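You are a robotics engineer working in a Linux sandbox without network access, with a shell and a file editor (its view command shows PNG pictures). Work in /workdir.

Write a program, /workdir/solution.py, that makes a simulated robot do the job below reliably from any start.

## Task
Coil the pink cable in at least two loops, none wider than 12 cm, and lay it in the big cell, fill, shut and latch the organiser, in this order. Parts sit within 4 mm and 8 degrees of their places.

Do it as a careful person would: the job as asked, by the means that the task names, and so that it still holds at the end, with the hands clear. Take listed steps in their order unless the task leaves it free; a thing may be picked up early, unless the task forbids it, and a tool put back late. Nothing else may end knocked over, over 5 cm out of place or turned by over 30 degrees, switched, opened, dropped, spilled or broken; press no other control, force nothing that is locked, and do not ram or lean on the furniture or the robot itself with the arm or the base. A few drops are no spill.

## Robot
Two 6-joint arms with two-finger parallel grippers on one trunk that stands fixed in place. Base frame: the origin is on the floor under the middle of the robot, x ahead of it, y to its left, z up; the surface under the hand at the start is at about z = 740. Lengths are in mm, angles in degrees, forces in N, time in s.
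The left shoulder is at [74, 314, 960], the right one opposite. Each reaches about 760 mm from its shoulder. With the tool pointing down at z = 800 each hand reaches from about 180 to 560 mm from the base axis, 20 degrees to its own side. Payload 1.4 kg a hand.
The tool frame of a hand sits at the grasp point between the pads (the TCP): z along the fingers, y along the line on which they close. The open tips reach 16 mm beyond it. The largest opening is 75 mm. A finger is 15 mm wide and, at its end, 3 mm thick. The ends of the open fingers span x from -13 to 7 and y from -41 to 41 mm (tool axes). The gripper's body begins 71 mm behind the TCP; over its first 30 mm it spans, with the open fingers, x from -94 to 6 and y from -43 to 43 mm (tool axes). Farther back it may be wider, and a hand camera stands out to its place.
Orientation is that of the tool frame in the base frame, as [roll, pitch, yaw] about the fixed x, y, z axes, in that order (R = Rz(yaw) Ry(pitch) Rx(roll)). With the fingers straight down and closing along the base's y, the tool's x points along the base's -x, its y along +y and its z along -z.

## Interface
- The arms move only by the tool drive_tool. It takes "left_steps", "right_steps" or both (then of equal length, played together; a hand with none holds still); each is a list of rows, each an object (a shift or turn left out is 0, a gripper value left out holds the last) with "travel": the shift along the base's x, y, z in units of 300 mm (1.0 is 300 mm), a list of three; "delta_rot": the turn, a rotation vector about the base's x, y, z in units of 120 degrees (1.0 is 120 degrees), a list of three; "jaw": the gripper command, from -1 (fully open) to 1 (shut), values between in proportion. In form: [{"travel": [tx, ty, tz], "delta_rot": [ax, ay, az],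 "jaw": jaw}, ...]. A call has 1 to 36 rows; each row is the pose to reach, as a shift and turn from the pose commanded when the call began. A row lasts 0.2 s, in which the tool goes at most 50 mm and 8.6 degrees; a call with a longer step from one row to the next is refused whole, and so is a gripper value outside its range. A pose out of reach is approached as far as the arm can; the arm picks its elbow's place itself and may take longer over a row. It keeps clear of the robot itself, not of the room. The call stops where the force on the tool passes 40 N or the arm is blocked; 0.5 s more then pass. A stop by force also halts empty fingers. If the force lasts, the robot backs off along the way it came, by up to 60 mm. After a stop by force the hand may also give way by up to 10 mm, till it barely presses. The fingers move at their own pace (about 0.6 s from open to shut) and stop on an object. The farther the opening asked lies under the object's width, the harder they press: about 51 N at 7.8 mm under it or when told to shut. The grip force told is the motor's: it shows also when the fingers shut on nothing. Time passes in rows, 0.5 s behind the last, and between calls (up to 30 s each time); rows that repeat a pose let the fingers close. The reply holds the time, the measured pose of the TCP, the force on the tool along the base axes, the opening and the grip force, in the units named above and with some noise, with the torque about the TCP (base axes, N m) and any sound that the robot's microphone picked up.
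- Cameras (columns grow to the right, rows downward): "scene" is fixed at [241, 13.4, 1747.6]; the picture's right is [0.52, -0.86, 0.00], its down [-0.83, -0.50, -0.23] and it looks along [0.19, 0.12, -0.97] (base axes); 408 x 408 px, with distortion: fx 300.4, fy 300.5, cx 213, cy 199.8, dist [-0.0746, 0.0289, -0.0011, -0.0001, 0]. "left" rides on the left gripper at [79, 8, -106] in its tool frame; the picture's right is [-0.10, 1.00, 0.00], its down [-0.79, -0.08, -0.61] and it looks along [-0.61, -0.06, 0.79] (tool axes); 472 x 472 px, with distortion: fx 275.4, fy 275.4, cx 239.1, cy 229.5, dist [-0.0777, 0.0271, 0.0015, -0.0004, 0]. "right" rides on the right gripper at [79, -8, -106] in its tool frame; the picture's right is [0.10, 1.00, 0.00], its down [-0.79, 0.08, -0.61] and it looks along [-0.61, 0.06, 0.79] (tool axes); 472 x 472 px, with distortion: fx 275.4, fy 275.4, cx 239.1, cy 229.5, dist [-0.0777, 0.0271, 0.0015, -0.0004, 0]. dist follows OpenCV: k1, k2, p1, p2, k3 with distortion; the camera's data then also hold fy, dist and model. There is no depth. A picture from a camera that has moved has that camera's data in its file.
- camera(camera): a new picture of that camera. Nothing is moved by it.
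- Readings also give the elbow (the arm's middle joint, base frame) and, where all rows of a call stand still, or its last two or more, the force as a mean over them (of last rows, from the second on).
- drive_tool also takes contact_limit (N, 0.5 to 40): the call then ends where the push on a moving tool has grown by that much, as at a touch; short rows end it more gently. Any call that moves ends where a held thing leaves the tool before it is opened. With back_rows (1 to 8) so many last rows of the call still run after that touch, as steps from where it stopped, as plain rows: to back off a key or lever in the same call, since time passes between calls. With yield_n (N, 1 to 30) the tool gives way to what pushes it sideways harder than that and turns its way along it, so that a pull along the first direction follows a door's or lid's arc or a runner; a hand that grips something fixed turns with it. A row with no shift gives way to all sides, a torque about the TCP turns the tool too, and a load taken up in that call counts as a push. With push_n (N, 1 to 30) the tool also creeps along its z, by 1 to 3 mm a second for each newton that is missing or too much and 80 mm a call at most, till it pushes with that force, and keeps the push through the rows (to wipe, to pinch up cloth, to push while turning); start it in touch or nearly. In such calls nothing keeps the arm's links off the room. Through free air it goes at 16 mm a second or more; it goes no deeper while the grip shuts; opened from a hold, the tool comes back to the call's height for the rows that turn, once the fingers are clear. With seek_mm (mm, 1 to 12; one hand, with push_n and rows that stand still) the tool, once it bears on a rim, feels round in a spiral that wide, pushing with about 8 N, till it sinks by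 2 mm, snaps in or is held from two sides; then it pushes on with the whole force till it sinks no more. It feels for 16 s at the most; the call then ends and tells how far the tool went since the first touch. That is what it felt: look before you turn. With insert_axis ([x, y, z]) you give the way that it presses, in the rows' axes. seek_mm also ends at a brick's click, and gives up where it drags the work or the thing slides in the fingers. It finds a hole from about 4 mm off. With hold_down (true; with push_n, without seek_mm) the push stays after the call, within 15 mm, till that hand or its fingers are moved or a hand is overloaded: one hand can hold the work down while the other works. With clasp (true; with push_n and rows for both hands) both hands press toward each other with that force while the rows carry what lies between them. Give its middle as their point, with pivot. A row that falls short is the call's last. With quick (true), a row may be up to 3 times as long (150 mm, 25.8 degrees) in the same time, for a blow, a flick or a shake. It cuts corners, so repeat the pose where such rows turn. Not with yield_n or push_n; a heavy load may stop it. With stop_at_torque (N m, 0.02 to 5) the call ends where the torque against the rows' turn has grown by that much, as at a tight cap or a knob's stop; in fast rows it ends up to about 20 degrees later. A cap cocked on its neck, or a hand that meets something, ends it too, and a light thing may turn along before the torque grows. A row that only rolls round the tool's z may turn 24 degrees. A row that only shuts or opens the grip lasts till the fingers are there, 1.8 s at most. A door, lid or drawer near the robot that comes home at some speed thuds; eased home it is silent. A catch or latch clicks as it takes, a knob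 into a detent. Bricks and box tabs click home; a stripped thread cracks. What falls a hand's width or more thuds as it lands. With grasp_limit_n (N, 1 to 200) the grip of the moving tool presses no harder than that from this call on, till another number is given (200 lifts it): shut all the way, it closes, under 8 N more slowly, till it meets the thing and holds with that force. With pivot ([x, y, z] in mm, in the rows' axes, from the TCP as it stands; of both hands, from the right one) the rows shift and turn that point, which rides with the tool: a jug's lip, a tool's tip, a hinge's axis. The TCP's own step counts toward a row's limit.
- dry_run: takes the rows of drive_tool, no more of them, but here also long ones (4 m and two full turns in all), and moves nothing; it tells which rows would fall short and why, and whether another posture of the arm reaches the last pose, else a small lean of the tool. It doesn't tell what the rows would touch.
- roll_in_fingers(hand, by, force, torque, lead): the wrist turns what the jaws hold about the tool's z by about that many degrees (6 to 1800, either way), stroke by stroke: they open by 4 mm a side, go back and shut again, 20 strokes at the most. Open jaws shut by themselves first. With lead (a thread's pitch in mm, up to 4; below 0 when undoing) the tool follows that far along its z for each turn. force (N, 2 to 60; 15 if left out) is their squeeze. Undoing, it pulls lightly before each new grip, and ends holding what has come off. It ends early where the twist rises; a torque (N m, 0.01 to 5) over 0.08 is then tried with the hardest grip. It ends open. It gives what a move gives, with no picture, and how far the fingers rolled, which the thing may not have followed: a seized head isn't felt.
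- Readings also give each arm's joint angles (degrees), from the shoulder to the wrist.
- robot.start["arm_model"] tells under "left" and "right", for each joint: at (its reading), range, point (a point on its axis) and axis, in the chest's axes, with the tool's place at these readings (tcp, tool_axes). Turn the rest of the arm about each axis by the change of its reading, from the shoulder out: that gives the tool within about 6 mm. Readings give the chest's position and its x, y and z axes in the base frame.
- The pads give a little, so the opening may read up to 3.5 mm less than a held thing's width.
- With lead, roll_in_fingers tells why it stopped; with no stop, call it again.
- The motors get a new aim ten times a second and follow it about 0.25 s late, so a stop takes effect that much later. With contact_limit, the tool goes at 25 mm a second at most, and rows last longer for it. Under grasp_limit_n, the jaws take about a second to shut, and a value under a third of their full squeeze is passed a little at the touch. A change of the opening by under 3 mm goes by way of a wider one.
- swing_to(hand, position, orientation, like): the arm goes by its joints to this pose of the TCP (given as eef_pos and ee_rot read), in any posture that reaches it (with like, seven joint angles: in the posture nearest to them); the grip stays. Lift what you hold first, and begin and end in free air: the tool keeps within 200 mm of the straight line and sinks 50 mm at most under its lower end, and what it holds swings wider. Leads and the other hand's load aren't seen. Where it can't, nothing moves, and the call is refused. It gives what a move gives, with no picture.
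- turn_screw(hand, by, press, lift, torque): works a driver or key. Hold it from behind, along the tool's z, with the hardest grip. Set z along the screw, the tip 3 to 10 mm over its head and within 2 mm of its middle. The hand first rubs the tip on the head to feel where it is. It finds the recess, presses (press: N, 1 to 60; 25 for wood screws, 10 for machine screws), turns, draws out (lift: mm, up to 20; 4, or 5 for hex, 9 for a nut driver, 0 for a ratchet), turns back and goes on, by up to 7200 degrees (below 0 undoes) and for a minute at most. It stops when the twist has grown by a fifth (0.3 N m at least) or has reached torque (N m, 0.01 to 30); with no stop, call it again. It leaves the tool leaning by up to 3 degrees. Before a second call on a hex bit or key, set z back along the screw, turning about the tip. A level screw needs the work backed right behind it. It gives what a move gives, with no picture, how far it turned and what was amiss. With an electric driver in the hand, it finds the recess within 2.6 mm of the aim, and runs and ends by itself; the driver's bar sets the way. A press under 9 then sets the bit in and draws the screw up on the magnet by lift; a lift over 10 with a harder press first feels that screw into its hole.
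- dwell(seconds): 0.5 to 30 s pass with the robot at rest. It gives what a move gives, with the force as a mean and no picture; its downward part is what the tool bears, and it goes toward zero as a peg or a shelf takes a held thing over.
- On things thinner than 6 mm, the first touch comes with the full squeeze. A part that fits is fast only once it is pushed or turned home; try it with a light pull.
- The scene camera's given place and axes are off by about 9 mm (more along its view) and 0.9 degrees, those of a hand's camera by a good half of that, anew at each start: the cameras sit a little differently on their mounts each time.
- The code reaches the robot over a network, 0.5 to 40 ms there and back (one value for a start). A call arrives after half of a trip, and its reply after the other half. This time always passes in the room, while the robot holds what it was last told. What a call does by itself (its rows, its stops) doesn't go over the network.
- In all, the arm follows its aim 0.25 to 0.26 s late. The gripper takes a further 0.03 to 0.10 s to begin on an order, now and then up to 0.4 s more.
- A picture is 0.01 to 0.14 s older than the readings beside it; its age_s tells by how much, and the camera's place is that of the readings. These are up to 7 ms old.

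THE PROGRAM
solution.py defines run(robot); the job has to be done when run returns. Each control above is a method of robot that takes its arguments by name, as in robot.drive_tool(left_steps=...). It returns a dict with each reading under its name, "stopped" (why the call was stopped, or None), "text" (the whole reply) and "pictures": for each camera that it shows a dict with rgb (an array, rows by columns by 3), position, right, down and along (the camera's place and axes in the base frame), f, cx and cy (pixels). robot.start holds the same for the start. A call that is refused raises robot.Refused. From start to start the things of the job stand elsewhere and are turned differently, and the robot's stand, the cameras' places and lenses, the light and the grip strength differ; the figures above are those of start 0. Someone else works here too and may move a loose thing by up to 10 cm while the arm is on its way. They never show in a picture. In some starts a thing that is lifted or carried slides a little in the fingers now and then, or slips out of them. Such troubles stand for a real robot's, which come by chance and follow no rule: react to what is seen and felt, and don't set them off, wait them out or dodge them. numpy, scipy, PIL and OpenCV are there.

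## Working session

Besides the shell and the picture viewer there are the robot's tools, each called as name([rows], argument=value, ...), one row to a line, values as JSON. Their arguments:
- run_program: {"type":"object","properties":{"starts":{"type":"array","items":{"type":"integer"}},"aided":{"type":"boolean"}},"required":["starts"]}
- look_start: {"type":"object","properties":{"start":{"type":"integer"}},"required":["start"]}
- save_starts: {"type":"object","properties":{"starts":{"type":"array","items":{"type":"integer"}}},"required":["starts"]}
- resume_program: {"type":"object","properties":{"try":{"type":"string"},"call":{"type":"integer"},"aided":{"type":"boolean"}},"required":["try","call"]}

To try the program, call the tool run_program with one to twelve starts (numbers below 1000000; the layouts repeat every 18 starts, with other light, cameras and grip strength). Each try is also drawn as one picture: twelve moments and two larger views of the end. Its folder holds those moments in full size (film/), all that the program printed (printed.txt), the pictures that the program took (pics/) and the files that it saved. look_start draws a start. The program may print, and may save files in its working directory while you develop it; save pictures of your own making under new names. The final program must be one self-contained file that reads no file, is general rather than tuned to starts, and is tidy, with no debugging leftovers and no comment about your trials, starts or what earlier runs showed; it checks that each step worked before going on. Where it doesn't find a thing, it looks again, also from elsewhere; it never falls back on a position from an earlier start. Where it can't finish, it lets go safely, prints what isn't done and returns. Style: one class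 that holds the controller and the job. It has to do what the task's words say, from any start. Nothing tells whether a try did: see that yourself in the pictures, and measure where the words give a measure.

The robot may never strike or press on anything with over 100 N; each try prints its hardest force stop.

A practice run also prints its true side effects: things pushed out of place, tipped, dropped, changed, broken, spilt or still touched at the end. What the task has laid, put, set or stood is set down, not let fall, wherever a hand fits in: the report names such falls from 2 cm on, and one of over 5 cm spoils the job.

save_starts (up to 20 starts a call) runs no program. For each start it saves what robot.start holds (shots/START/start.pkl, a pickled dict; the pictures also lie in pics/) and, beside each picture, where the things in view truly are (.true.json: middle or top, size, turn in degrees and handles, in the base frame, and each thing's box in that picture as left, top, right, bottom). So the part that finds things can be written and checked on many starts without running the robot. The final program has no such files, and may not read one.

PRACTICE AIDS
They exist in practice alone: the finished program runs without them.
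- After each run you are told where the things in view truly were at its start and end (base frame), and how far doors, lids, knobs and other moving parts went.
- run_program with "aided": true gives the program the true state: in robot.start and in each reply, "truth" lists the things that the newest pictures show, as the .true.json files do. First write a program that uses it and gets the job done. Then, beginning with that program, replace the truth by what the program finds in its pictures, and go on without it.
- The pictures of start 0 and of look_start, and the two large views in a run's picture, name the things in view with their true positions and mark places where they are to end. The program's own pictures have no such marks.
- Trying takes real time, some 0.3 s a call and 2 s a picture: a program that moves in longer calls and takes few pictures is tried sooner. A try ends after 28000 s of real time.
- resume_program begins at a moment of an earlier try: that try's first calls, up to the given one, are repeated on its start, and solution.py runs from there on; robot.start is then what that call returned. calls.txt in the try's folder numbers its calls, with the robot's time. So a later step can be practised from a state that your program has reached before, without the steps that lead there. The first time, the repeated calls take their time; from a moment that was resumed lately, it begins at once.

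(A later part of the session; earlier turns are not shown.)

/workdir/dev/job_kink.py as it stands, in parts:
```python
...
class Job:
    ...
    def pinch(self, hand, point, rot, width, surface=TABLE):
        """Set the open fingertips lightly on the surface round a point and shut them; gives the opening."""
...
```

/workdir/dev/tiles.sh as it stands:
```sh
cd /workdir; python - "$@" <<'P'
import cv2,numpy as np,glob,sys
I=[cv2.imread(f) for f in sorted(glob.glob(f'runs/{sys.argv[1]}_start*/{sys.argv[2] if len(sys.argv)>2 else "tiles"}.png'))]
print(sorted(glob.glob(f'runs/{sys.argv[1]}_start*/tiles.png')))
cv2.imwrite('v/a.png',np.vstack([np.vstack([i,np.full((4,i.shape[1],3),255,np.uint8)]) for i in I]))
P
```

```bash
cd /workdir; for d in runs/040_start*; do echo $d; grep -v -e box -e pinch -e plug -e taut -e turned -e held -e HOOK -e centre $d/log.txt | cut -c1-130 | tail -16; done; sh dev/tiles.sh 040; python -c "
import cv2;i=cv2.imread('v/a.png');cv2.imwrite('v/a.png',cv2.resize(i,None,fx=.6,fy=.6,interpolation=cv2.INTER_AREA))"
```

```text
runs/040_start103
33.6 variant 50 (330, -170) -85 138
96.9 Traceback (most recent call last):
  File "solution.py", line 804, in run
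    try: test(s, robot)
         ~~~~^^^^^^^^^^
  File "solution.py", line 747, in test
    side = s.regrip(length, 60 if k == 0 else w + 12, 8)
  File "solution.py", line 695, in regrip
    view = self.look_at_coil(length)
  File "solution.py", line 689, in look_at_coil
    if length > 340:
       ^^^^^^^^^^^^
TypeError: '>' not supported between instances of 'NoneType' and 'int'

runs/040_start13
37.1 variant 50 (370, -320) -116 107
119.9 floor 752.7623597685478 -0.6142575161560444 4 [3.3 0.6 3.5]
126.3 stroke 0 686 [6, 8] 0 [2.7 4.3 0.7]
144.6 stroke 1 689 [4, 6, 6, 4, 6, 6, 7, 5] -2 [2.3 3.  0.5]
158.5 stroke 2 691 [5, 6, 6, 6, 6, 7, 7, 6] -1 [3.  4.6 0.7]
172.4 stroke 3 695 [3, 5, 5, 5, 5, 5, 5, 5] 0 [2.3 3.6 0.7]
186.3 stroke 4 699 [4, 5, 5, 4, 4, 4, 4, 5] 0 [3.2 3.4 0.8]
200.3 stroke 5 702 [3, 6, 5, 5, 5, 5, 5, 5] -1 [2.6 3.8 0.8]
214.0 stroke 6 705 [4, 5, 5, 4, 4, 5, 5, 6] -1 [2.4 3.3 0.5]
228.2 stroke 7 708 [3, 5, 4, 4, 4, 5, 4, 5] -2 [1.9 3.5 0.7]
242.2 stroke 8 711 [5, 5, 4, 5, 4, 6, 6, 6] 0 [2.7 3.9 0.8]
256.5 stroke 9 714 [4, 6, 6, 6, 6, 7, 5, 6] -1 [2.2 3.6 0.6]
270.5 stroke 10 717 [4, 7, 6, 7, 5, 5, 6, 6] 0 [2.4 3.2 0.7]
288.9 stroke 11 721 [1, 5, 4, 4, 5, 4, 4, 5] 0 [1.6 2.7 0.5]
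302.8 stroke 12 726 [4, 6, 5, 6, 4, 4, 4, 4] -2 [1.5 3.4 0.6]
runs/040_start31
38.0 variant 50 (290, -450) -146 36
120.4 floor 753.0877951425348 -0.5238196876691745 4 [2.3 1.2 3.9]
128.3 stroke 0 705 [5, 8] -1 [-23.9   3.6   4.9]
141.1 stroke 1 707 [2, 5, 5, 5, 6, 7, 12] -3 [-20.9   3.9   4. ]
157.5 stroke 2 695 [2, 5, 4, 4, 6, 12] -3 [-22.8   3.    4.3]
171.2 stroke 3 715 [-6, -3, -2, -3, -3, -3, -1, 8] -4 [14.2 -2.4  3.8]
186.2 stroke 4 743 [-3, 1, -1, 0, -1, -1, -1, 0] -1 [ 8.8 -1.4  1.6]
199.5 stroke 5 771 [-3, 0, 0, 0, -1, -1, -1, -1] 0 [ 8.7 -1.3  1.4]
runs/040_start49
33.8 variant 60 (370, -320) -116 64
116.0 floor 754.7897142190301 1.6620625763318913 4 [3.3 1.2 5.7]
127.4 stroke 0 794 [2, 4, 3, 3, 2, 2, 2, 5] -2 [ 5.6  2.2 -0.8]
144.4 stroke 1 788 [2, 6, 7, 7, 7, 6, 11] -3 [6.3 3.7 1.5]
162.6 stroke 2 797 [4, 6, 3, 4, 6, 6, 6, 12] -3 [12.1  3.5  2. ]
176.6 stroke 3 812 [1, 4, 4, 3, 4, 4, 4, 5] 0 [ 3.7  2.  -1. ]
190.5 stroke 4 830 [0, 4, 3, 4, 3, 3, 2, 2] -1 [ 2.1  1.3 -1.2]
203.9 stroke 5 845 [2, 4, 2, 2, 3, 2, 4, 4] -1 [ 4.   1.4 -0.8]
217.4 stroke 6 860 [3, 6, 4, 5, 5, 6, 6, 5] -1 [ 7.   3.1 -0.9]
230.9 stroke 7 875 [2, 5, 4, 4, 4, 4, 4, 5] -1 [ 4.4  1.4 -1.1]
244.3 stroke 8 893 [1, 5, 3, 2, 2, 3, 5, 2] 0 [ 3.1  1.6 -0.7]
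258.1 stroke 9 909 [2, 5, 3, 3, 4, 3, 2, 3] 2 [ 4.6  1.7 -1. ]
271.8 stroke 10 927 [-1, 1, 1, 2, 2, 2, 3, 2] 0 [ 1.6  0.5 -1. ]
285.2 stroke 11 941 [1, 4, 5, 3, 4, 4, 4, 5] 0 [ 6.2  1.3 -0.8]
298.7 stroke 12 957 [-2, 2, 4, 4, 4, 4, 4, 3] 2 [ 4.4  1.3 -0.9]
runs/040_start67
33.4 variant 38 (290, -450) -146 46
114.6 floor 753.1644932082031 -0.33610123364178435 4 [ 2.3 -1.   3.4]
126.8 stroke 0 803 [-4, -1, -1, 0, 2, 3, 2, 1] 0 [ 2.7 -1.5  0.6]
139.4 stroke 1 816 [-1, 1, 1, 1, 1, 2, 8] -2 [3.5 0.2 0.6]
149.8 stroke 2 779 [-2, -1, 6, 16] -6 [-6.3 -1.1  3. ]
160.3 stroke 3 729 [0, 5, 14] -5 [6.3 0.1 0.8]
171.1 stroke 4 697 [-2, 2, 5, 12] -5 [-2.2 -1.   0.3]
180.8 stroke 5 653 [-1, 1, 9] -3 [-7.7 -1.4  0.7]
190.9 stroke 6 599 [0, 7, 18] -4 [4.7 1.3 0.9]
201.1 stroke 7 540 [2, 10] -4 [-9.7 -1.5  0.7]
212.2 stroke 8 523 [-1, 1, 3, 5, 10] -2 [2.8 0.2 0.8]
223.5 stroke 9 504 [0, 1, 3, 4, 12] -2 [1.8 0.2 0.8]
235.2 stroke 10 486 [-3, -2, 2, 5, 11] -5 [ 7.8 -3.5  1.6]
246.6 stroke 11 467 [0, 1, 4, 6, 12] -2 [-1.2 -1.9  2.5]
257.8 stroke 12 451 [4, 3, 4, 5, 9] -2 [13.8  2.5  3.2]
runs/040_start85
34.0 variant 64 (290, -450) -146 36
116.3 floor 752.8857443465834 0.27352336822798407 4 [ 3.  -0.7  2. ]
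127.0 stroke 0 681 [-5, -1, -1, 3, 14] -4 [ 9.1 -1.4  2.1]
141.1 stroke 1 686 [-2, 1, 1, 0, -1, -1, 2, 10] -4 [1.8 2.5 0.6]
154.8 stroke 2 694 [-2, 1, 1, 1, 0, -1, 0, 8] -3 [1.9 1.8 0.9]
168.7 stroke 3 710 [-5, -1, -2, -2, -1, 0, 0, -1] -1 [ 9.8 -1.8  1.3]
['runs/040_start13/tiles.png', 'runs/040_start31/tiles.png', 'runs/040_start49/tiles.png', 'runs/040_start67/tiles.png', 'runs/040_start85/tiles.png']
```

View /workdir/v/a.png

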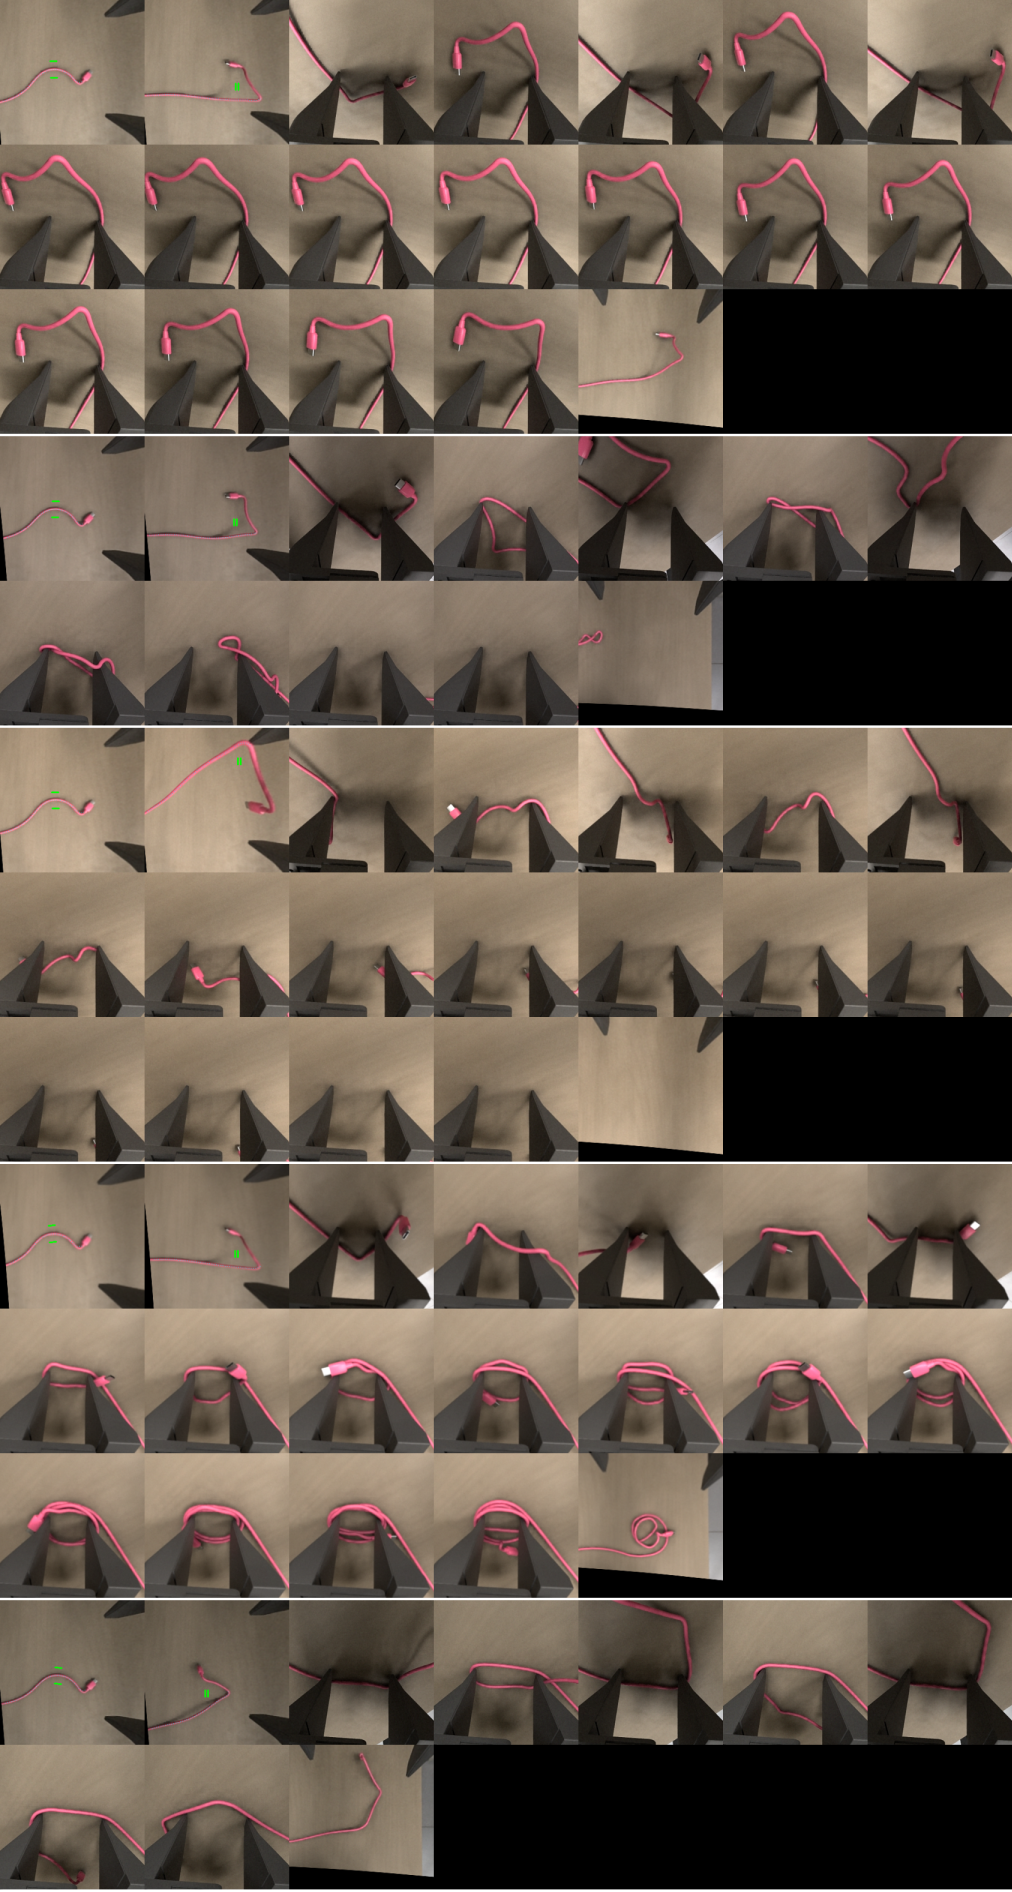

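```bash
cd /workdir
python - <<'P'
import cv2,numpy as np,glob
f=sorted(glob.glob('runs/040_start67/pics/*right*.png')); print(len(f))
I=[cv2.imread(x) for x in f[-18:]]
I=[np.clip(i[100:330,110:370]*1.4,0,255).astype(np.uint8) for i in I]
cv2.imwrite('v/a.png',np.vstack([np.hstack(I[k:k+6]) for k in (0,6,12)]))
P
```

```text
28
```

View /workdir/v/a.png

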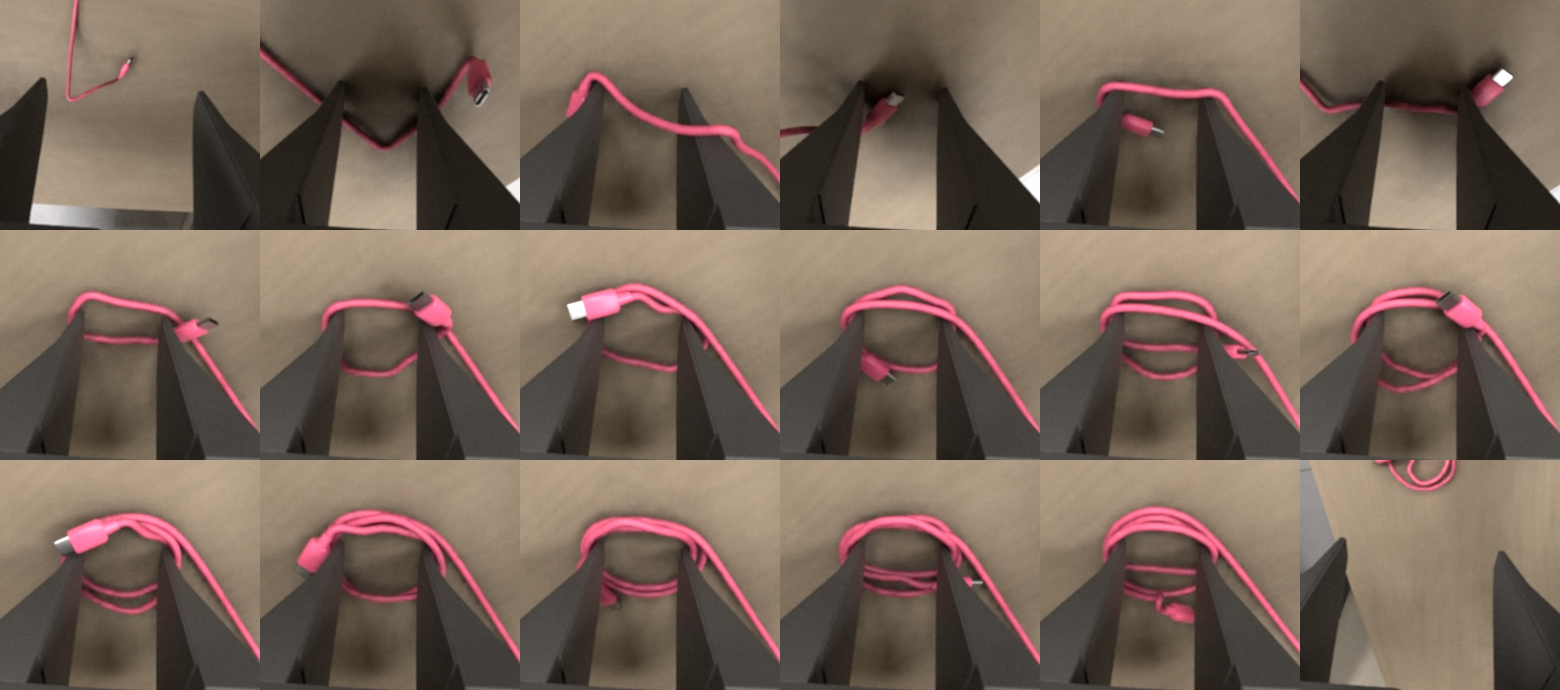

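```bash
cd /workdir && wc -l dev/job.py dev/job_kink.py dev/t_fork.py && cat dev/job.py
```

```text
  652 dev/job.py
  719 dev/job_kink.py
   74 dev/t_fork.py
 1445 total
"""Coil the pink cable, pack the cable organiser, shut it and latch it."""
from itertools import product

import cv2
import numpy as np
from scipy import ndimage as ndi
from scipy.spatial.transform import Rotation

HANDS = ('left', 'right')
SIDE = {'left': 1, 'right': -1}
JOINTS = [0, 1, 3, 4, 5, 6]         # the joints that move, among the seven readings
TABLE = 740.0
RIM = 767.0                         # top of the organiser's walls
TIP = 16.0                          # the fingertips reach this far beyond the TCP
CAMERA = np.array([79.0, 0.0, -106.0])
HINGE = 66.0                        # behind the middle of the big cell
LID_OPEN = 188.4
PAD = np.array([0.0, 0.0, 13.0])    # where the fingertips pinch, in the tool frame
TAUT = 786.0                        # height of the taut cable, clear of the organiser


def turn(axis, degrees):
    """Rotation matrix about 'x', 'y', 'z' or a unit vector."""
    axis = np.eye(3)['xyz'.index(axis)] if isinstance(axis, str) else np.asarray(axis, float)
    x, y, z = axis
    cross = np.array([[0, -z, y], [z, 0, -x], [-y, x, 0]])
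    angle = np.radians(degrees)
    return np.eye(3) + np.sin(angle) * cross + (1 - np.cos(angle)) * cross @ cross


def spin(vector):
    """Rotation matrix of a rotation vector in degrees."""
    return Rotation.from_rotvec(vector, degrees=True).as_matrix()


def twist(matrix):
    """Rotation vector, in degrees, of a rotation matrix."""
    return Rotation.from_matrix(matrix).as_rotvec(degrees=True)


def facing(yaw, lean=0.0, roll=0.0):
    """Tool axes with the fingers down, the camera behind them as seen along yaw, and the tips leaning ahead."""
    return turn('z', yaw) @ turn('y', -lean) @ turn('x', roll) @ np.diag([-1.0, 1.0, -1.0])


def heading(degrees):
    return np.array([np.cos(np.radians(degrees)), np.sin(np.radians(degrees))])


def bearing(vector):
    return np.degrees(np.arctan2(vector[1], vector[0]))


def wrap(degrees):
    return (degrees + 180.0) % 360.0 - 180.0


def lid_point(along, depth, angle=LID_OPEN):
    """(back, height) of a point of the lid, `along` from the hinge and `depth` outside its rim."""
    c, s = heading(angle)
    return HINGE - along * c + depth * s, RIM + along * s + depth * c


def organiser_lines():
    """Bright lines of the open organiser as (left, back, height) from the middle of the big cell."""
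    def frame(right, left, near, far):
        near, far = np.array(near, float), np.array(far, float)
        trim = 4 * (far - near) / np.linalg.norm(far - near)
        return [((right + 4, *near), (left - 4, *near)), ((right + 4, *far), (left - 4, *far)),
                ((right, *(near + trim)), (right, *(far - trim))), ((left, *(near + trim)), (left, *(far - trim)))]
    lines = frame(-67, 133.5, (-63, RIM), (63, RIM))
    lines += [((66.9, -61, 766.2), (66.9, 61, 766.2)), ((69, 0, 766.2), (131.5, 0, 766.2))]
    lines += frame(-54.9, 121.6, (-50.6, 741.2), (50.6, 741.2))
    lines += frame(-67, 133.2, lid_point(2.2, 0.9), lid_point(127.4, 0.9))
    lines += frame(-54.9, 121.6, lid_point(12.5, 7), lid_point(116.5, 7))
    return np.array(lines, float)


LINES = organiser_lines()
RIM_LINES, BODY_LINES = 6, 10       # how many of the lines belong to the rim, and to the body


class Job:
    """The controller of the two arms and the job that they do."""

    class Failed(Exception):
        """A step could not be finished."""

    def __init__(self, robot):
        self.robot = robot
        self.reply = robot.start
        chest = np.array(robot.start['chest position'], float)
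        self.arm = {}
        for hand in HANDS:
            model = robot.start['arm_model'][hand]
            axes = np.array(model['axis'], float)[JOINTS]
            self.arm[hand] = dict(
                at=np.array(model['at'], float)[JOINTS], range=np.array(model['range'], float)[JOINTS],
                points=np.array(model['point'], float)[JOINTS] + chest,
                axes=axes / np.linalg.norm(axes, axis=1)[:, None], tcp=np.array(model['tcp'], float) + chest,
                tool=Rotation.from_matrix(np.array(model['tool_axes'], float).T).as_matrix())
        self.error = {hand: np.zeros(12) for hand in HANDS}     # joint offsets; camera shift and turn on its mount
        self.command = {hand: self.reading(hand) for hand in HANDS}
        self.target = dict(self.command)
        self.level = {hand: 0.0 for hand in HANDS}              # how much higher than reckoned the tips touch
        self.bench = None                                       # where the pink cable is coiled
        self.box = None                                         # x, y of the big cell and the heading of its back

    # ---------------------------------------------------------------- kinematics

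    def chain(self, hand, angles):
        """Tool pose at these joint angles, with a point on each joint's axis and that axis."""
        arm = self.arm[hand]
        rot, shift, points, axes = np.eye(3), np.zeros(3), [], []
        for point, axis, change in zip(arm['points'], arm['axes'], angles - arm['at']):
            points.append(rot @ point + shift)
            axes.append(rot @ axis)
            step = turn(axis, change)
            shift = rot @ (point - step @ point) + shift
            rot = rot @ step
        return rot @ arm['tcp'] + shift, rot @ arm['tool'], np.array(points), np.array(axes)

    def solve(self, hand, pos, rot, margin=2.0):
        """Joint readings that truly put the tool at this pose, or None."""
        arm, offset = self.arm[hand], self.error[hand][:6]
        low, high = arm['range'][:, 0] + margin, arm['range'][:, 1] - margin
        base = bearing(pos[:2] - arm['points'][0, :2]) * arm['axes'][0, 2]
        wrist = wrap(bearing(-rot[:2, 0]) - base * arm['axes'][0, 2]) * np.sign(arm['axes'][5, 2])
        angles = np.clip([base, 25, 95, 55, 90, wrist], low, high)
        for _ in range(50):
            p, r, points, axes = self.chain(hand, angles + offset)
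            miss = np.r_[pos - p, np.radians(twist(rot @ r.T)) * 150]
            size = np.linalg.norm(miss)
            if size < 0.1:
                return angles
            jac = np.vstack([np.cross(axes, p - points).T, axes.T * 150])
            step = np.linalg.solve(jac.T @ jac + 25 * np.eye(6), jac.T @ miss * min(1, 100 / size))
            angles = np.clip(angles + np.degrees(step), low, high)
        return None

    def reachable(self, hand, pos, rot, margin=4.0):
        """Whether the arm reaches this pose with the hand clear of the robot's platform."""
        parts = pos + np.array([CAMERA, CAMERA + [15, 0, -20], [-94, 43, -85], [-94, -43, -85], [0, 43, -85],
                                [0, -43, -85], [-120, 0, -150]]) @ rot.T
        if np.any((parts[:, 0] < 188) & (parts[:, 2] < 915)):
            return False
        return self.solve(hand, np.asarray(pos, float), rot, margin) is not None

    def angles(self, hand):
        return np.array(self.reply[hand + '_joint angles'], float)[JOINTS]

    def reading(self, hand):
        return (np.array(self.reply[hand + '_eef_pos'], float),
                Rotation.from_euler('xyz', self.reply[hand + '_ee_rot'], degrees=True).as_matrix())

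    def corrected(self, hand, angles, pos, rot):
        """Where something on the hand truly is that is read at this pose."""
        p0, r0, _, _ = self.chain(hand, angles)
        p1, r1, _, _ = self.chain(hand, angles + self.error[hand][:6])
        fix = r1 @ r0.T
        return p1 + fix @ (pos - p0), fix @ rot

    def pose(self, hand):
        return self.corrected(hand, self.angles(hand), *self.reading(hand))

    def opening(self, hand):
        return self.reply[hand + '_grip_width']

    # ---------------------------------------------------------------- motion

    def swivel(self, hand, angles):
        """How far the first and the last joint together turn a hand about the vertical."""
        signs = np.sign(self.arm[hand]['axes'][:, 2])
        return angles[0] * signs[0] + angles[5] * signs[5]

    def path(self, hand, start, pos, rot, step, angle):
        """Rows needed, course and end of the straight way from a commanded (place, axes, joints) to a true pose."""
        angles = self.solve(hand, pos, rot, 0.5)
        if angles is None:
            raise self.Failed(f'the {hand} hand cannot reach {np.round(pos)}')
        (p0, r0, before), (p1, r1, _, _) = start, self.chain(hand, angles)
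        total = r1 @ r0.T
        yaw = bearing([total[0, 0] + total[1, 1], total[1, 0] - total[0, 1]])
        wanted = self.swivel(hand, angles) - self.swivel(hand, before)
        yaw = wanted + wrap(yaw - wanted)       # the way round that the wrist's range allows
        tilt = twist(turn('z', -yaw) @ total)
        swing = np.hypot(abs(yaw) + abs(tilt[2]), np.linalg.norm(tilt[:2]))
        return (int(np.ceil(max(np.linalg.norm(p1 - p0) / step, swing / angle, 1))),
                lambda share: (p0 + (p1 - p0) * share, turn('z', yaw * share) @ spin(tilt * share) @ r0), (p1, r1, angles))

    def drive(self, *goals, step=45.0, angle=8.3, jaw=None, hold=0, **options):
        """Take the hands in straight lines through true poses {hand: (position, axes[, opening])}; False if short."""
        last = {hand: (*self.command[hand], self.angles(hand)) for hand in goals[0]}
        poses = []
        for goal in goals:
            paths = {hand: self.path(hand, last[hand], np.array(aim[0], float), aim[1], step, angle)
                     for hand, aim in goal.items()}
            count = max(path[0] for path in paths.values())
            poses += [{hand: (*path[1]((k + 1) / count), (*goal[hand], jaw)[2]) for hand, path in paths.items()}
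                      for k in range(count)]
            last = {hand: path[2] for hand, path in paths.items()}
        self.target.update({hand: (np.array(aim[0], float), aim[1]) for hand, aim in goals[-1].items()})
        poses += poses[-1:] * hold
        for part in np.array_split(np.array(poses), (len(poses) + 21) // 22):
            rows = {}
            for hand in last:
                p0, r0 = self.command[hand]
                rows[hand + '_steps'] = [
                    dict(travel=list((p - p0) / 300), delta_rot=list(twist(r @ r0.T) / 120),
                         **({} if width is None else {'jaw': float(np.clip(1 - width / 37.5, -1, 1))}))
                    for p, r, width in (pose[hand] for pose in part)]
                self.command[hand] = part[-1][hand][:2]
            self.reply = self.robot.drive_tool(**rows, **options)
            behind = max(np.linalg.norm(self.reading(hand)[0] - self.command[hand][0]) for hand in last)
            if self.reply['stopped'] or 'out of reach' in self.reply['text'] or behind > 45:
                self.note('short:', round(behind), [l for l in self.reply['text'].split('\n') if not l.startswith(('left_', 'right_', 'chest', 't:'))])
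                for hand in last:
                    self.command[hand], self.target[hand] = self.reading(hand), self.pose(hand)
                return False
        return True

    def move(self, hand, pos=None, rot=None, **options):
        pos = self.target[hand][0] if pos is None else pos
        rot = self.target[hand][1] if rot is None else rot
        return self.drive({hand: (pos, rot)}, **options)

    def grip(self, hand, width, hold=0, **options):
        """Open to this width; 0 shuts the fingers with their full squeeze."""
        return self.move(hand, jaw=width, hold=hold, **options)

    def park(self, hand):
        """Take a hand up and out to its own side."""
        pos, rot = self.pose(hand)
        if pos[2] < 880:
            self.rise(hand, 890)
        self.move(hand, [280, 440 * SIDE[hand], 950], facing(10 * SIDE[hand]))

    def rise(self, hand, height):
        """Go straight up, as near to this height as the arm reaches."""
        pos, rot = self.target[hand]
        for z in np.arange(height, pos[2], -15.0):
            if self.solve(hand, np.r_[pos[:2], z], rot) is not None:
                return self.move(hand, np.r_[pos[:2], z])
        return False

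    def tip(self, hand):
        pos, rot = self.pose(hand)
        return pos + rot @ PAD

    def tilted(self, hand, point, yaw, tilt):
        """Tool axes for this yaw with the fingers pointing outward from the arm's first axis by tilt."""
        return turn(np.r_[heading(self.radial(hand, point) - 90), 0], tilt) @ facing(yaw)

    def resting(self, hand, point, rot, width, surface):
        """Place of the TCP with the pads round a point and the lowest corner of the fingers on a surface."""
        low = TIP * -rot[2, 2] + 6 * abs(rot[2, 0]) + width / 2 * abs(rot[2, 1])
        return np.r_[np.asarray(point)[:2] - (rot @ PAD)[:2], surface + low + self.level[hand]]

    def stance(self, hand, point, yaw, surface=TABLE, clear=60.0):
        """The most upright tool axes, near this yaw, that reach a point and keep the wrist off what stands behind."""
        for lean, aside in sorted(product((0, 10, 20, 30, 38, 46), (0, -12, 12, -24, 24, -36, 36)),
                                  key=lambda option: option[0] + 1.5 * abs(option[1])):
            outward = np.sign(np.cos(np.radians(yaw + aside - self.radial(hand, point))))
            rot = facing(yaw + aside, lean * outward)
            pos = self.resting(hand, point, rot, 0, surface)
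            front = (pos + np.array([[-130, 0, -130], [-94, 43, -71], [-94, -43, -71], CAMERA]) @ rot.T)[:, 0].max()
            if front < max(570, point[0] + 45) and all(self.reachable(hand, pos + [0, 0, up], rot) for up in (-8, clear)):
                return rot
        return None

    def pinch(self, hand, point, rot, width, surface=TABLE):
        """Set the open fingertips lightly on the surface round a point and shut them; gives the opening."""
        pos = self.resting(hand, point, rot, width, surface)
        self.move(hand, pos + [0, 0, 45], rot, jaw=width)
        self.move(hand, pos + [0, 0, 9], step=20)
        lag = np.clip(self.pose(hand)[0] - self.target[hand][0], -8, 8)
        for deeper in (4, 8, 12):
            self.move(hand, pos - lag - [0, 0, deeper], step=5, hold=1)
            above = self.pose(hand)[0][2] - pos[2]
            if above + deeper > 2.0:
                break
        self.note('pinch', hand, np.round(point), width, 'lag', lag, 'err', self.pose(hand)[0] - pos, deeper, self.reply[hand + '_ft_force'])
        self.level[hand] += np.clip(above, -4, 1)
        self.move(hand, pos - lag + [0, 0, min(above, 1) - 2], jaw=0, hold=3)
        return self.opening(hand)

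    def note(self, *words):
        print(round(self.reply['t'], 1), *words, file=open('log.txt', 'a'))

    # ---------------------------------------------------------------- pictures

    def picture(self, hand):
        """A picture of a hand's camera with the joint readings that go with it."""
        self.reply = {**self.reply, **self.robot.camera(camera=hand)}
< truncated lines 300-400 >
...     offsets = offsets[6:-6]
        peak = (ridge * np.exp(-0.5 * (offsets / reach) ** 2)).argmax(1)
        inner = np.clip(peak, 1, len(offsets) - 2)
        before, top, after = (ridge[np.arange(len(ridge)), inner + k] for k in (-1, 0, 1))
        offset = offsets[inner] + np.clip(0.25 * (before - after) / np.minimum(before - 2 * top + after, -1e-6), -.5, .5)
        good = (top > 0.04) & (peak == inner)
        return points[good], (pixels + offset[:, None] * normal)[good], normal[good]

    def edge_terms(self, view, box, found):
        """Distances of found edges from the model's, and their slopes for the arm's errors and the box's pose."""
        points, pixels, normal = found
        hand, (pos, rot) = view['hand'], self.camera(view)
        world = self.placed(points, box)
        now = self.project(view, world, (pos, rot))
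        slope = np.stack([((self.project(view, world + 0.1 * e, (pos, rot)) - now) * normal).sum(1) / 0.1
                          for e in np.eye(3)], 1)
        _, tool, pivots, axes = self.chain(hand, view['angles'] + self.error[hand][:6])

        def about(pivot, axis):
            return np.radians((np.cross(axis, world - pivot) * slope).sum(1))
        arm = np.c_[np.transpose([-about(p, a) for p, a in zip(pivots, axes)]), -slope @ tool,
                    np.transpose([-about(pos, a) for a in tool.T])]
        return ((pixels - now) * normal).sum(1), arm, np.c_[slope[:, :2], about(np.r_[box[:2], 0], [0, 0, 1])]

    def fingertips(self, views):
        """Pixels of the two open fingertips, which stand dark in all the views of one hand."""
        grey = np.median([view['rgb'].mean(2) / np.median(view['rgb'][:200]) for view in views], 0)
        found = []
        for x, y in np.round(self.tip_pixels(views[0])).astype(int):
            patch = ndi.gaussian_filter(grey[y - 40:y + 60, x - 45:x + 45], 0.7)
            level = (np.percentile(patch[-25:], 25) + np.median(patch[:25])) / 2
            labels = ndi.label(ndi.binary_opening(patch < level, np.ones((2, 2))))[0]
            rows, cols = np.nonzero(labels == np.bincount(labels[-1], minlength=2)[1:].argmax() + 1)
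            found.append([cols[rows < rows.min() + 3].mean() + x - 45, rows.min() + y - 40.5])
        return np.array(found)

    def tip_pixels(self, view):
        """Where the open fingertips should show in a view."""
        pos, rot = self.corrected(view['hand'], view['angles'], *view['tool'])
        return self.project(view, pos + np.array([[6, -39, 15.5], [6, 39, 15.5]]) @ rot.T)

    def tip_terms(self, view, found):
        """Distances of the found fingertips from the model's, and their slopes for the camera's mount."""
        error, now, slopes = self.error[view['hand']], self.tip_pixels(view), []
        for k in range(6, 12):
            error[k] += 0.01
            slopes.append((self.tip_pixels(view) - now).ravel() / 0.01)
            error[k] -= 0.01
        return (found - now).ravel(), np.transpose(slopes)

    def calibrate(self, views):
        """Fit both arms' joint offsets and camera mounts, and the organiser's pose, to its lines in the views."""
        self.box = np.median([view['box'] for view in views], 0)
        prior = np.r_[np.tile([2.0] * 5 + [3.0] + [3.5] * 3 + [0.5] * 3, 2), 100, 100, 100] ** -2.0
        own = [[view for view in views if view['hand'] == hand] for hand in HANDS]
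        tips = [self.fingertips(some) for some in own]
        for first, (count, reach) in enumerate(((RIM_LINES, 6), (RIM_LINES, 8), (RIM_LINES, 5), (None, 5), (None, 3.5),
                                                (None, 2.5), (None, 2.5))):
            found = [self.edges(view, self.box if first else view['box'], LINES[:count], reach) for view in views]
            for scale in (4, 1, 0.4) if first else (100, 10, 3, 1):
                normal = np.diag(prior)
                pull = -prior * np.r_[self.error['left'], self.error['right'], 0, 0, 0]
                for view, edges in zip(views, found):
                    miss, arm, box = self.edge_terms(view, self.box, edges)
                    jac = np.zeros((len(miss), 27))
                    jac[:, 12 * HANDS.index(view['hand']):][:, :12], jac[:, 24:] = arm, box
                    weighted = jac.T * 0.25 / (1 + (miss / (scale * reach / 2)) ** 2)
                    normal, pull = normal + weighted @ jac, pull + weighted @ miss
                    view['fit'] = int((np.abs(miss) < 1).sum())
                for k, (some, seen) in enumerate(zip(own, tips)):
                    (miss, jac), mount = self.tip_terms(some[0], seen), slice(12 * k + 6, 12 * k + 12)
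                    if abs(miss[1] - miss[3]) < 5:
                        normal[mount, mount] += 10 * jac.T @ jac
                        pull[mount] += 10 * jac.T @ miss
                step = np.linalg.solve(normal, pull)
                self.error = {hand: self.error[hand] + step[12 * k:12 * k + 12] for k, hand in enumerate(HANDS)}
                self.box = self.box + step[24:]

    def survey(self):
        """Find the organiser and calibrate both arms on it."""
        for hand in sorted(HANDS, key=lambda h: -SIDE[h] * self.pose(h)[0][1]):
            self.park(hand)
        views, box = [], None
        for hand in HANDS:
            side = SIDE[hand]
            for point in ((340, 70), (340, -60), (340, 200), (450, 50)) if box is None else ():
                view = self.look(hand, point, lean=10, height=960)
                score, found = self.spot_box(view) if view else (0, None)
                if score > 20:
                    box = found
                    break
            if box is None:
                self.park(hand)
                continue
            middle = self.placed([30, 25, TABLE], box)
            for swing, lean, roll, height in ((70, 0, 0, 930), (45, 20, 0, 940), (20, 0, 18, 890), (0, 0, 0, 870),
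                                              (-10, 25, 0, 900), (-45, 0, -12, 910), (-70, 0, 0, 930)):
                view = self.look(hand, middle, yaw=self.radial(hand, middle) + side * swing, lean=lean,
                                 roll=side * roll, height=height)
                if view:
                    score, view['box'] = self.spot_box(view, box[:2], 60, box[2] + np.arange(-14, 15, 2.0))
                    view['score'] = round(score)
                    if score > 14:
                        views.append(view)
            self.park(hand)
        if any(sum(view['hand'] == hand for view in views) < 3 for hand in HANDS):
            raise self.Failed('the organiser was not found')
        self.calibrate(views)
        self.target = {hand: self.pose(hand) for hand in HANDS}
        self.note('box', self.box, [(view['score'], view['fit']) for view in views], *self.error.values())
        return views

    # ---------------------------------------------------------------- the pink cable

    @staticmethod
    def pink(view):
        r, g, b = view['rgb'].transpose(2, 0, 1)
        return 3 * (r + 0.5 * b - 1.5 * g) / (r + g + b + 30)

    def pink_map(self, view, centre, half, height=TABLE + 3):
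        """How pink the table is round a place, one cell a millimetre; not a number where the view misses it."""
        return self.overhead(view, self.pink(view), np.asarray(centre, float), half, height, fill=np.nan)

    def plugs(self, view, centre, half):
        """The pink plugs in a view, widest first, as (middle of the body, heading that it points to, width)."""
        top = self.pink_map(view, centre, half, TABLE + 5)
        mask = np.nan_to_num(top) > max(0.3, 0.55 * np.percentile(top[top > 0.3], 90) if np.any(top > 0.3) else 1)
        depth = ndi.distance_transform_edt(mask)
        labels, count = ndi.label(ndi.gaussian_filter(depth, 1.0) > 3.7)
        cells, found = np.argwhere(mask), []
        for label in range(1, count + 1):
            core = np.argwhere(labels == label)
            middle = np.average(core, 0, depth[labels == label] ** 2)
            offsets = cells - middle
            reach = np.linalg.norm(offsets, axis=1)
            neck = offsets[(reach > 15) & (reach < 21)]
            width = 2 * depth[labels == label].max() - 1
            unseen = np.isnan(top[tuple(slice(max(int(c) - 18, 0), int(c) + 19) for c in middle)]).any()
            if len(neck) > 3 and not unseen and np.linalg.norm(neck.mean(0)) > 13 and width < 24:
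                found.append((np.asarray(centre)[:2] + middle - half, bearing(-neck.mean(0)), width))
        return sorted(found, key=lambda plug: -plug[2])

    def find_plug(self, hand, places, wanted):
        """Look at one place after another till a plug is seen that passes a test."""
        for place in places:
            view = self.look(hand, place, yaw=0.6 * self.radial(hand, place), lean=10, height=950)
            for plug in self.plugs(view, place, 220) if view else ():
                if wanted(plug):
                    return plug
        return None

    def take_plug(self, hand, plug, flip=0.0, surface=TABLE):
        """Grip a plug by its body, after a closer look; gives the heading of the plug relative to the hand."""
        point, pointing, width = plug
        rot = self.stance(hand, point, pointing + flip, surface)
        if rot is None:
            return False
        view = self.look(hand, point, yaw=bearing(-rot[:2, 0]), height=870)
        near = [seen for seen in (self.plugs(view, point, 130) if view else []) if abs(seen[2] - width) < 3.5]
        self.note('plug', hand, plug, near)
        if not near:
            return False
        point, pointing, _ = min(near, key=lambda seen: np.linalg.norm(seen[0] - point))
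        rot = self.stance(hand, point, pointing + flip, surface)
        if rot is None:
            return False
        if surface > TABLE:
            self.move(hand, self.resting(hand, point, rot, 40, RIM + 40), rot)
        held = 8 < self.pinch(hand, point, rot, 40, surface) < 18
        self.note('held', self.opening(hand))
        if not held:
            self.grip(hand, 40)
        self.move(hand, self.target[hand][0] + [0, 0, 60])
        return held and self.opening(hand) > 4

    def hand_over(self):
        """The right hand lays the wide plug in the big cell and the left takes it from there."""
        places = [(470, -200), (480, -360), (480, -60), (560, -200), (350, -250), (350, -420)]
        plug = self.find_plug('right', places, lambda plug: plug[2] > 14.5)
        if plug is None or not self.take_plug('right', plug):
            return False
        pointing = 95 - 0.2 * self.box[1]
        spot = self.box[:2] + 12 * heading(pointing)
        for tilt in (0, 10, 20, 30, 40):
            rot = self.tilted('right', spot, pointing, tilt)
            pos = self.resting('right', spot, rot, 32, TABLE + 8)
            if self.reachable('right', pos + [0, 0, 70], rot):
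                break
        self.move('right', [min(self.target['right'][0][0], 420), self.target['right'][0][1], 840])
        self.move('right', pos + [0, 0, 70], rot)
        self.move('right', pos, step=25)
        self.grip('right', 32)
        self.move('right', pos + [0, 0, 70])
        self.park('right')
        plug = self.find_plug('left', [spot], lambda plug: np.linalg.norm(plug[0] - spot) < 70)
        return plug is not None and self.take_plug('left', plug, 180, TABLE + 2)

    def anchor(self, point, yaw, least=0.0):
        """Pose of the left hand, leaning outward by at least so much, that holds the end of the cable at a point."""
        point = np.asarray(point, float)
        for tilt in np.arange(least, 75, 4.0):
            rot = self.tilted('left', point, max(yaw, self.radial('left', point) - 105), tilt)
            if self.solve('left', point - rot @ PAD, rot, 8) is not None:
                break
        return point - rot @ PAD, rot

    def span(self):
        return np.linalg.norm(self.tip('left') - self.tip('right'))

    @staticmethod
    def follow(top, cell, course, length, leeway=50):
        """Cells, 2 mm apart, of the strand that leaves a cell of a pink map on about this course."""
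        score = ndi.gaussian_filter(np.clip(np.nan_to_num(top), 0, 0.9), 0.8)
        cell, cells, ahead = np.array(cell, float), [], np.arange(2, 13, 2.0)
        while 2 * len(cells) < length:
            swings = np.arange(-30, 31, 3.0) if cells else np.arange(-leeway, leeway + 1, 3.0)
            rays = cell[:, None, None] + heading(course + swings)[:, :, None] * ahead
            fit = ndi.map_coordinates(score, rays, order=1).mean(1)
            best = (fit - (0.003 if cells else 0.001) * np.abs(swings)).argmax()
            if fit[best] < 0.35:
                break
            course += swings[best]
            cell = cell + 2 * heading(course)
            cells.append(cell)
        return np.reshape(cells, (-1, 2))

    def trailing(self, view, reach):
        """Place and heading of the cable where it is this far from the plug in the left hand."""
        held, half = self.tip('left'), 220
        eye = self.camera(view)[0]
        top = self.pink_map(view, held[:2], half, held[2] - 5)
        offsets = np.argwhere(np.nan_to_num(top) > 0.45) - half
        ahead = -self.pose('left')[1][:2, 0]
        offsets = offsets[(np.linalg.norm(offsets, axis=1) > 38) & (offsets @ ahead > 0)]
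        if not len(offsets):
            return None
        first = offsets[np.linalg.norm(offsets - 30 * ahead, axis=1).argmin()]
        cells = self.follow(top, first + half, bearing(first), 2 * reach, 70)
        self.show(view, held[:2], half, cells, height=held[2] - 5)
        points = eye[:2] + (cells - half + held[:2] - eye[:2]) * (eye[2] - TABLE - 6) / (eye[2] - held[2] + 5)
        far = np.flatnonzero(np.linalg.norm(points - held[:2], axis=1) > reach)
        if not len(far):
            return None
        return points[far[0]], bearing(points[min(far[0] + 4, len(points) - 1)] - points[far[0] - 4])

    def snap(self):
        pass

    def show(self, view, centre, half, strand=(), cell=None, yaw=0, width=0, height=TABLE + 3):
        im = np.uint8(np.clip(self.overhead(view, view['rgb'][..., ::-1].copy(), centre, half, height) * 1.3, 0, 255))
        for p in strand[::2]: cv2.circle(im, (int(p[1]), int(p[0])), 0, (255, 255, 0), -1)
        for sg in (-1, 1) if cell is not None else ():
            a, b = (cell + sg * (width + 3) / 2 * heading(yaw + 90) + k * heading(yaw) for k in (-6, 6))
            cv2.line(im, (int(a[1]), int(a[0])), (int(b[1]), int(b[0])), (0, 255, 0), 2)
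        self.kept = getattr(self, 'kept', []) + [self.pink_map(view, centre, half).astype(np.float16)]; pickle.dump(self.kept, open('maps.pkl', 'wb'))
        self.tiles = getattr(self, 'tiles', []) + [cv2.resize(im[::-1, ::-1], (241, 241), interpolation=cv2.INTER_AREA)]
        tiles = self.tiles + [np.zeros_like(self.tiles[0])] * (-len(self.tiles) % 7)
        cv2.imwrite('tiles.png', np.vstack([np.hstack(tiles[k:k + 7]) for k in range(0, len(tiles), 7)]))
```

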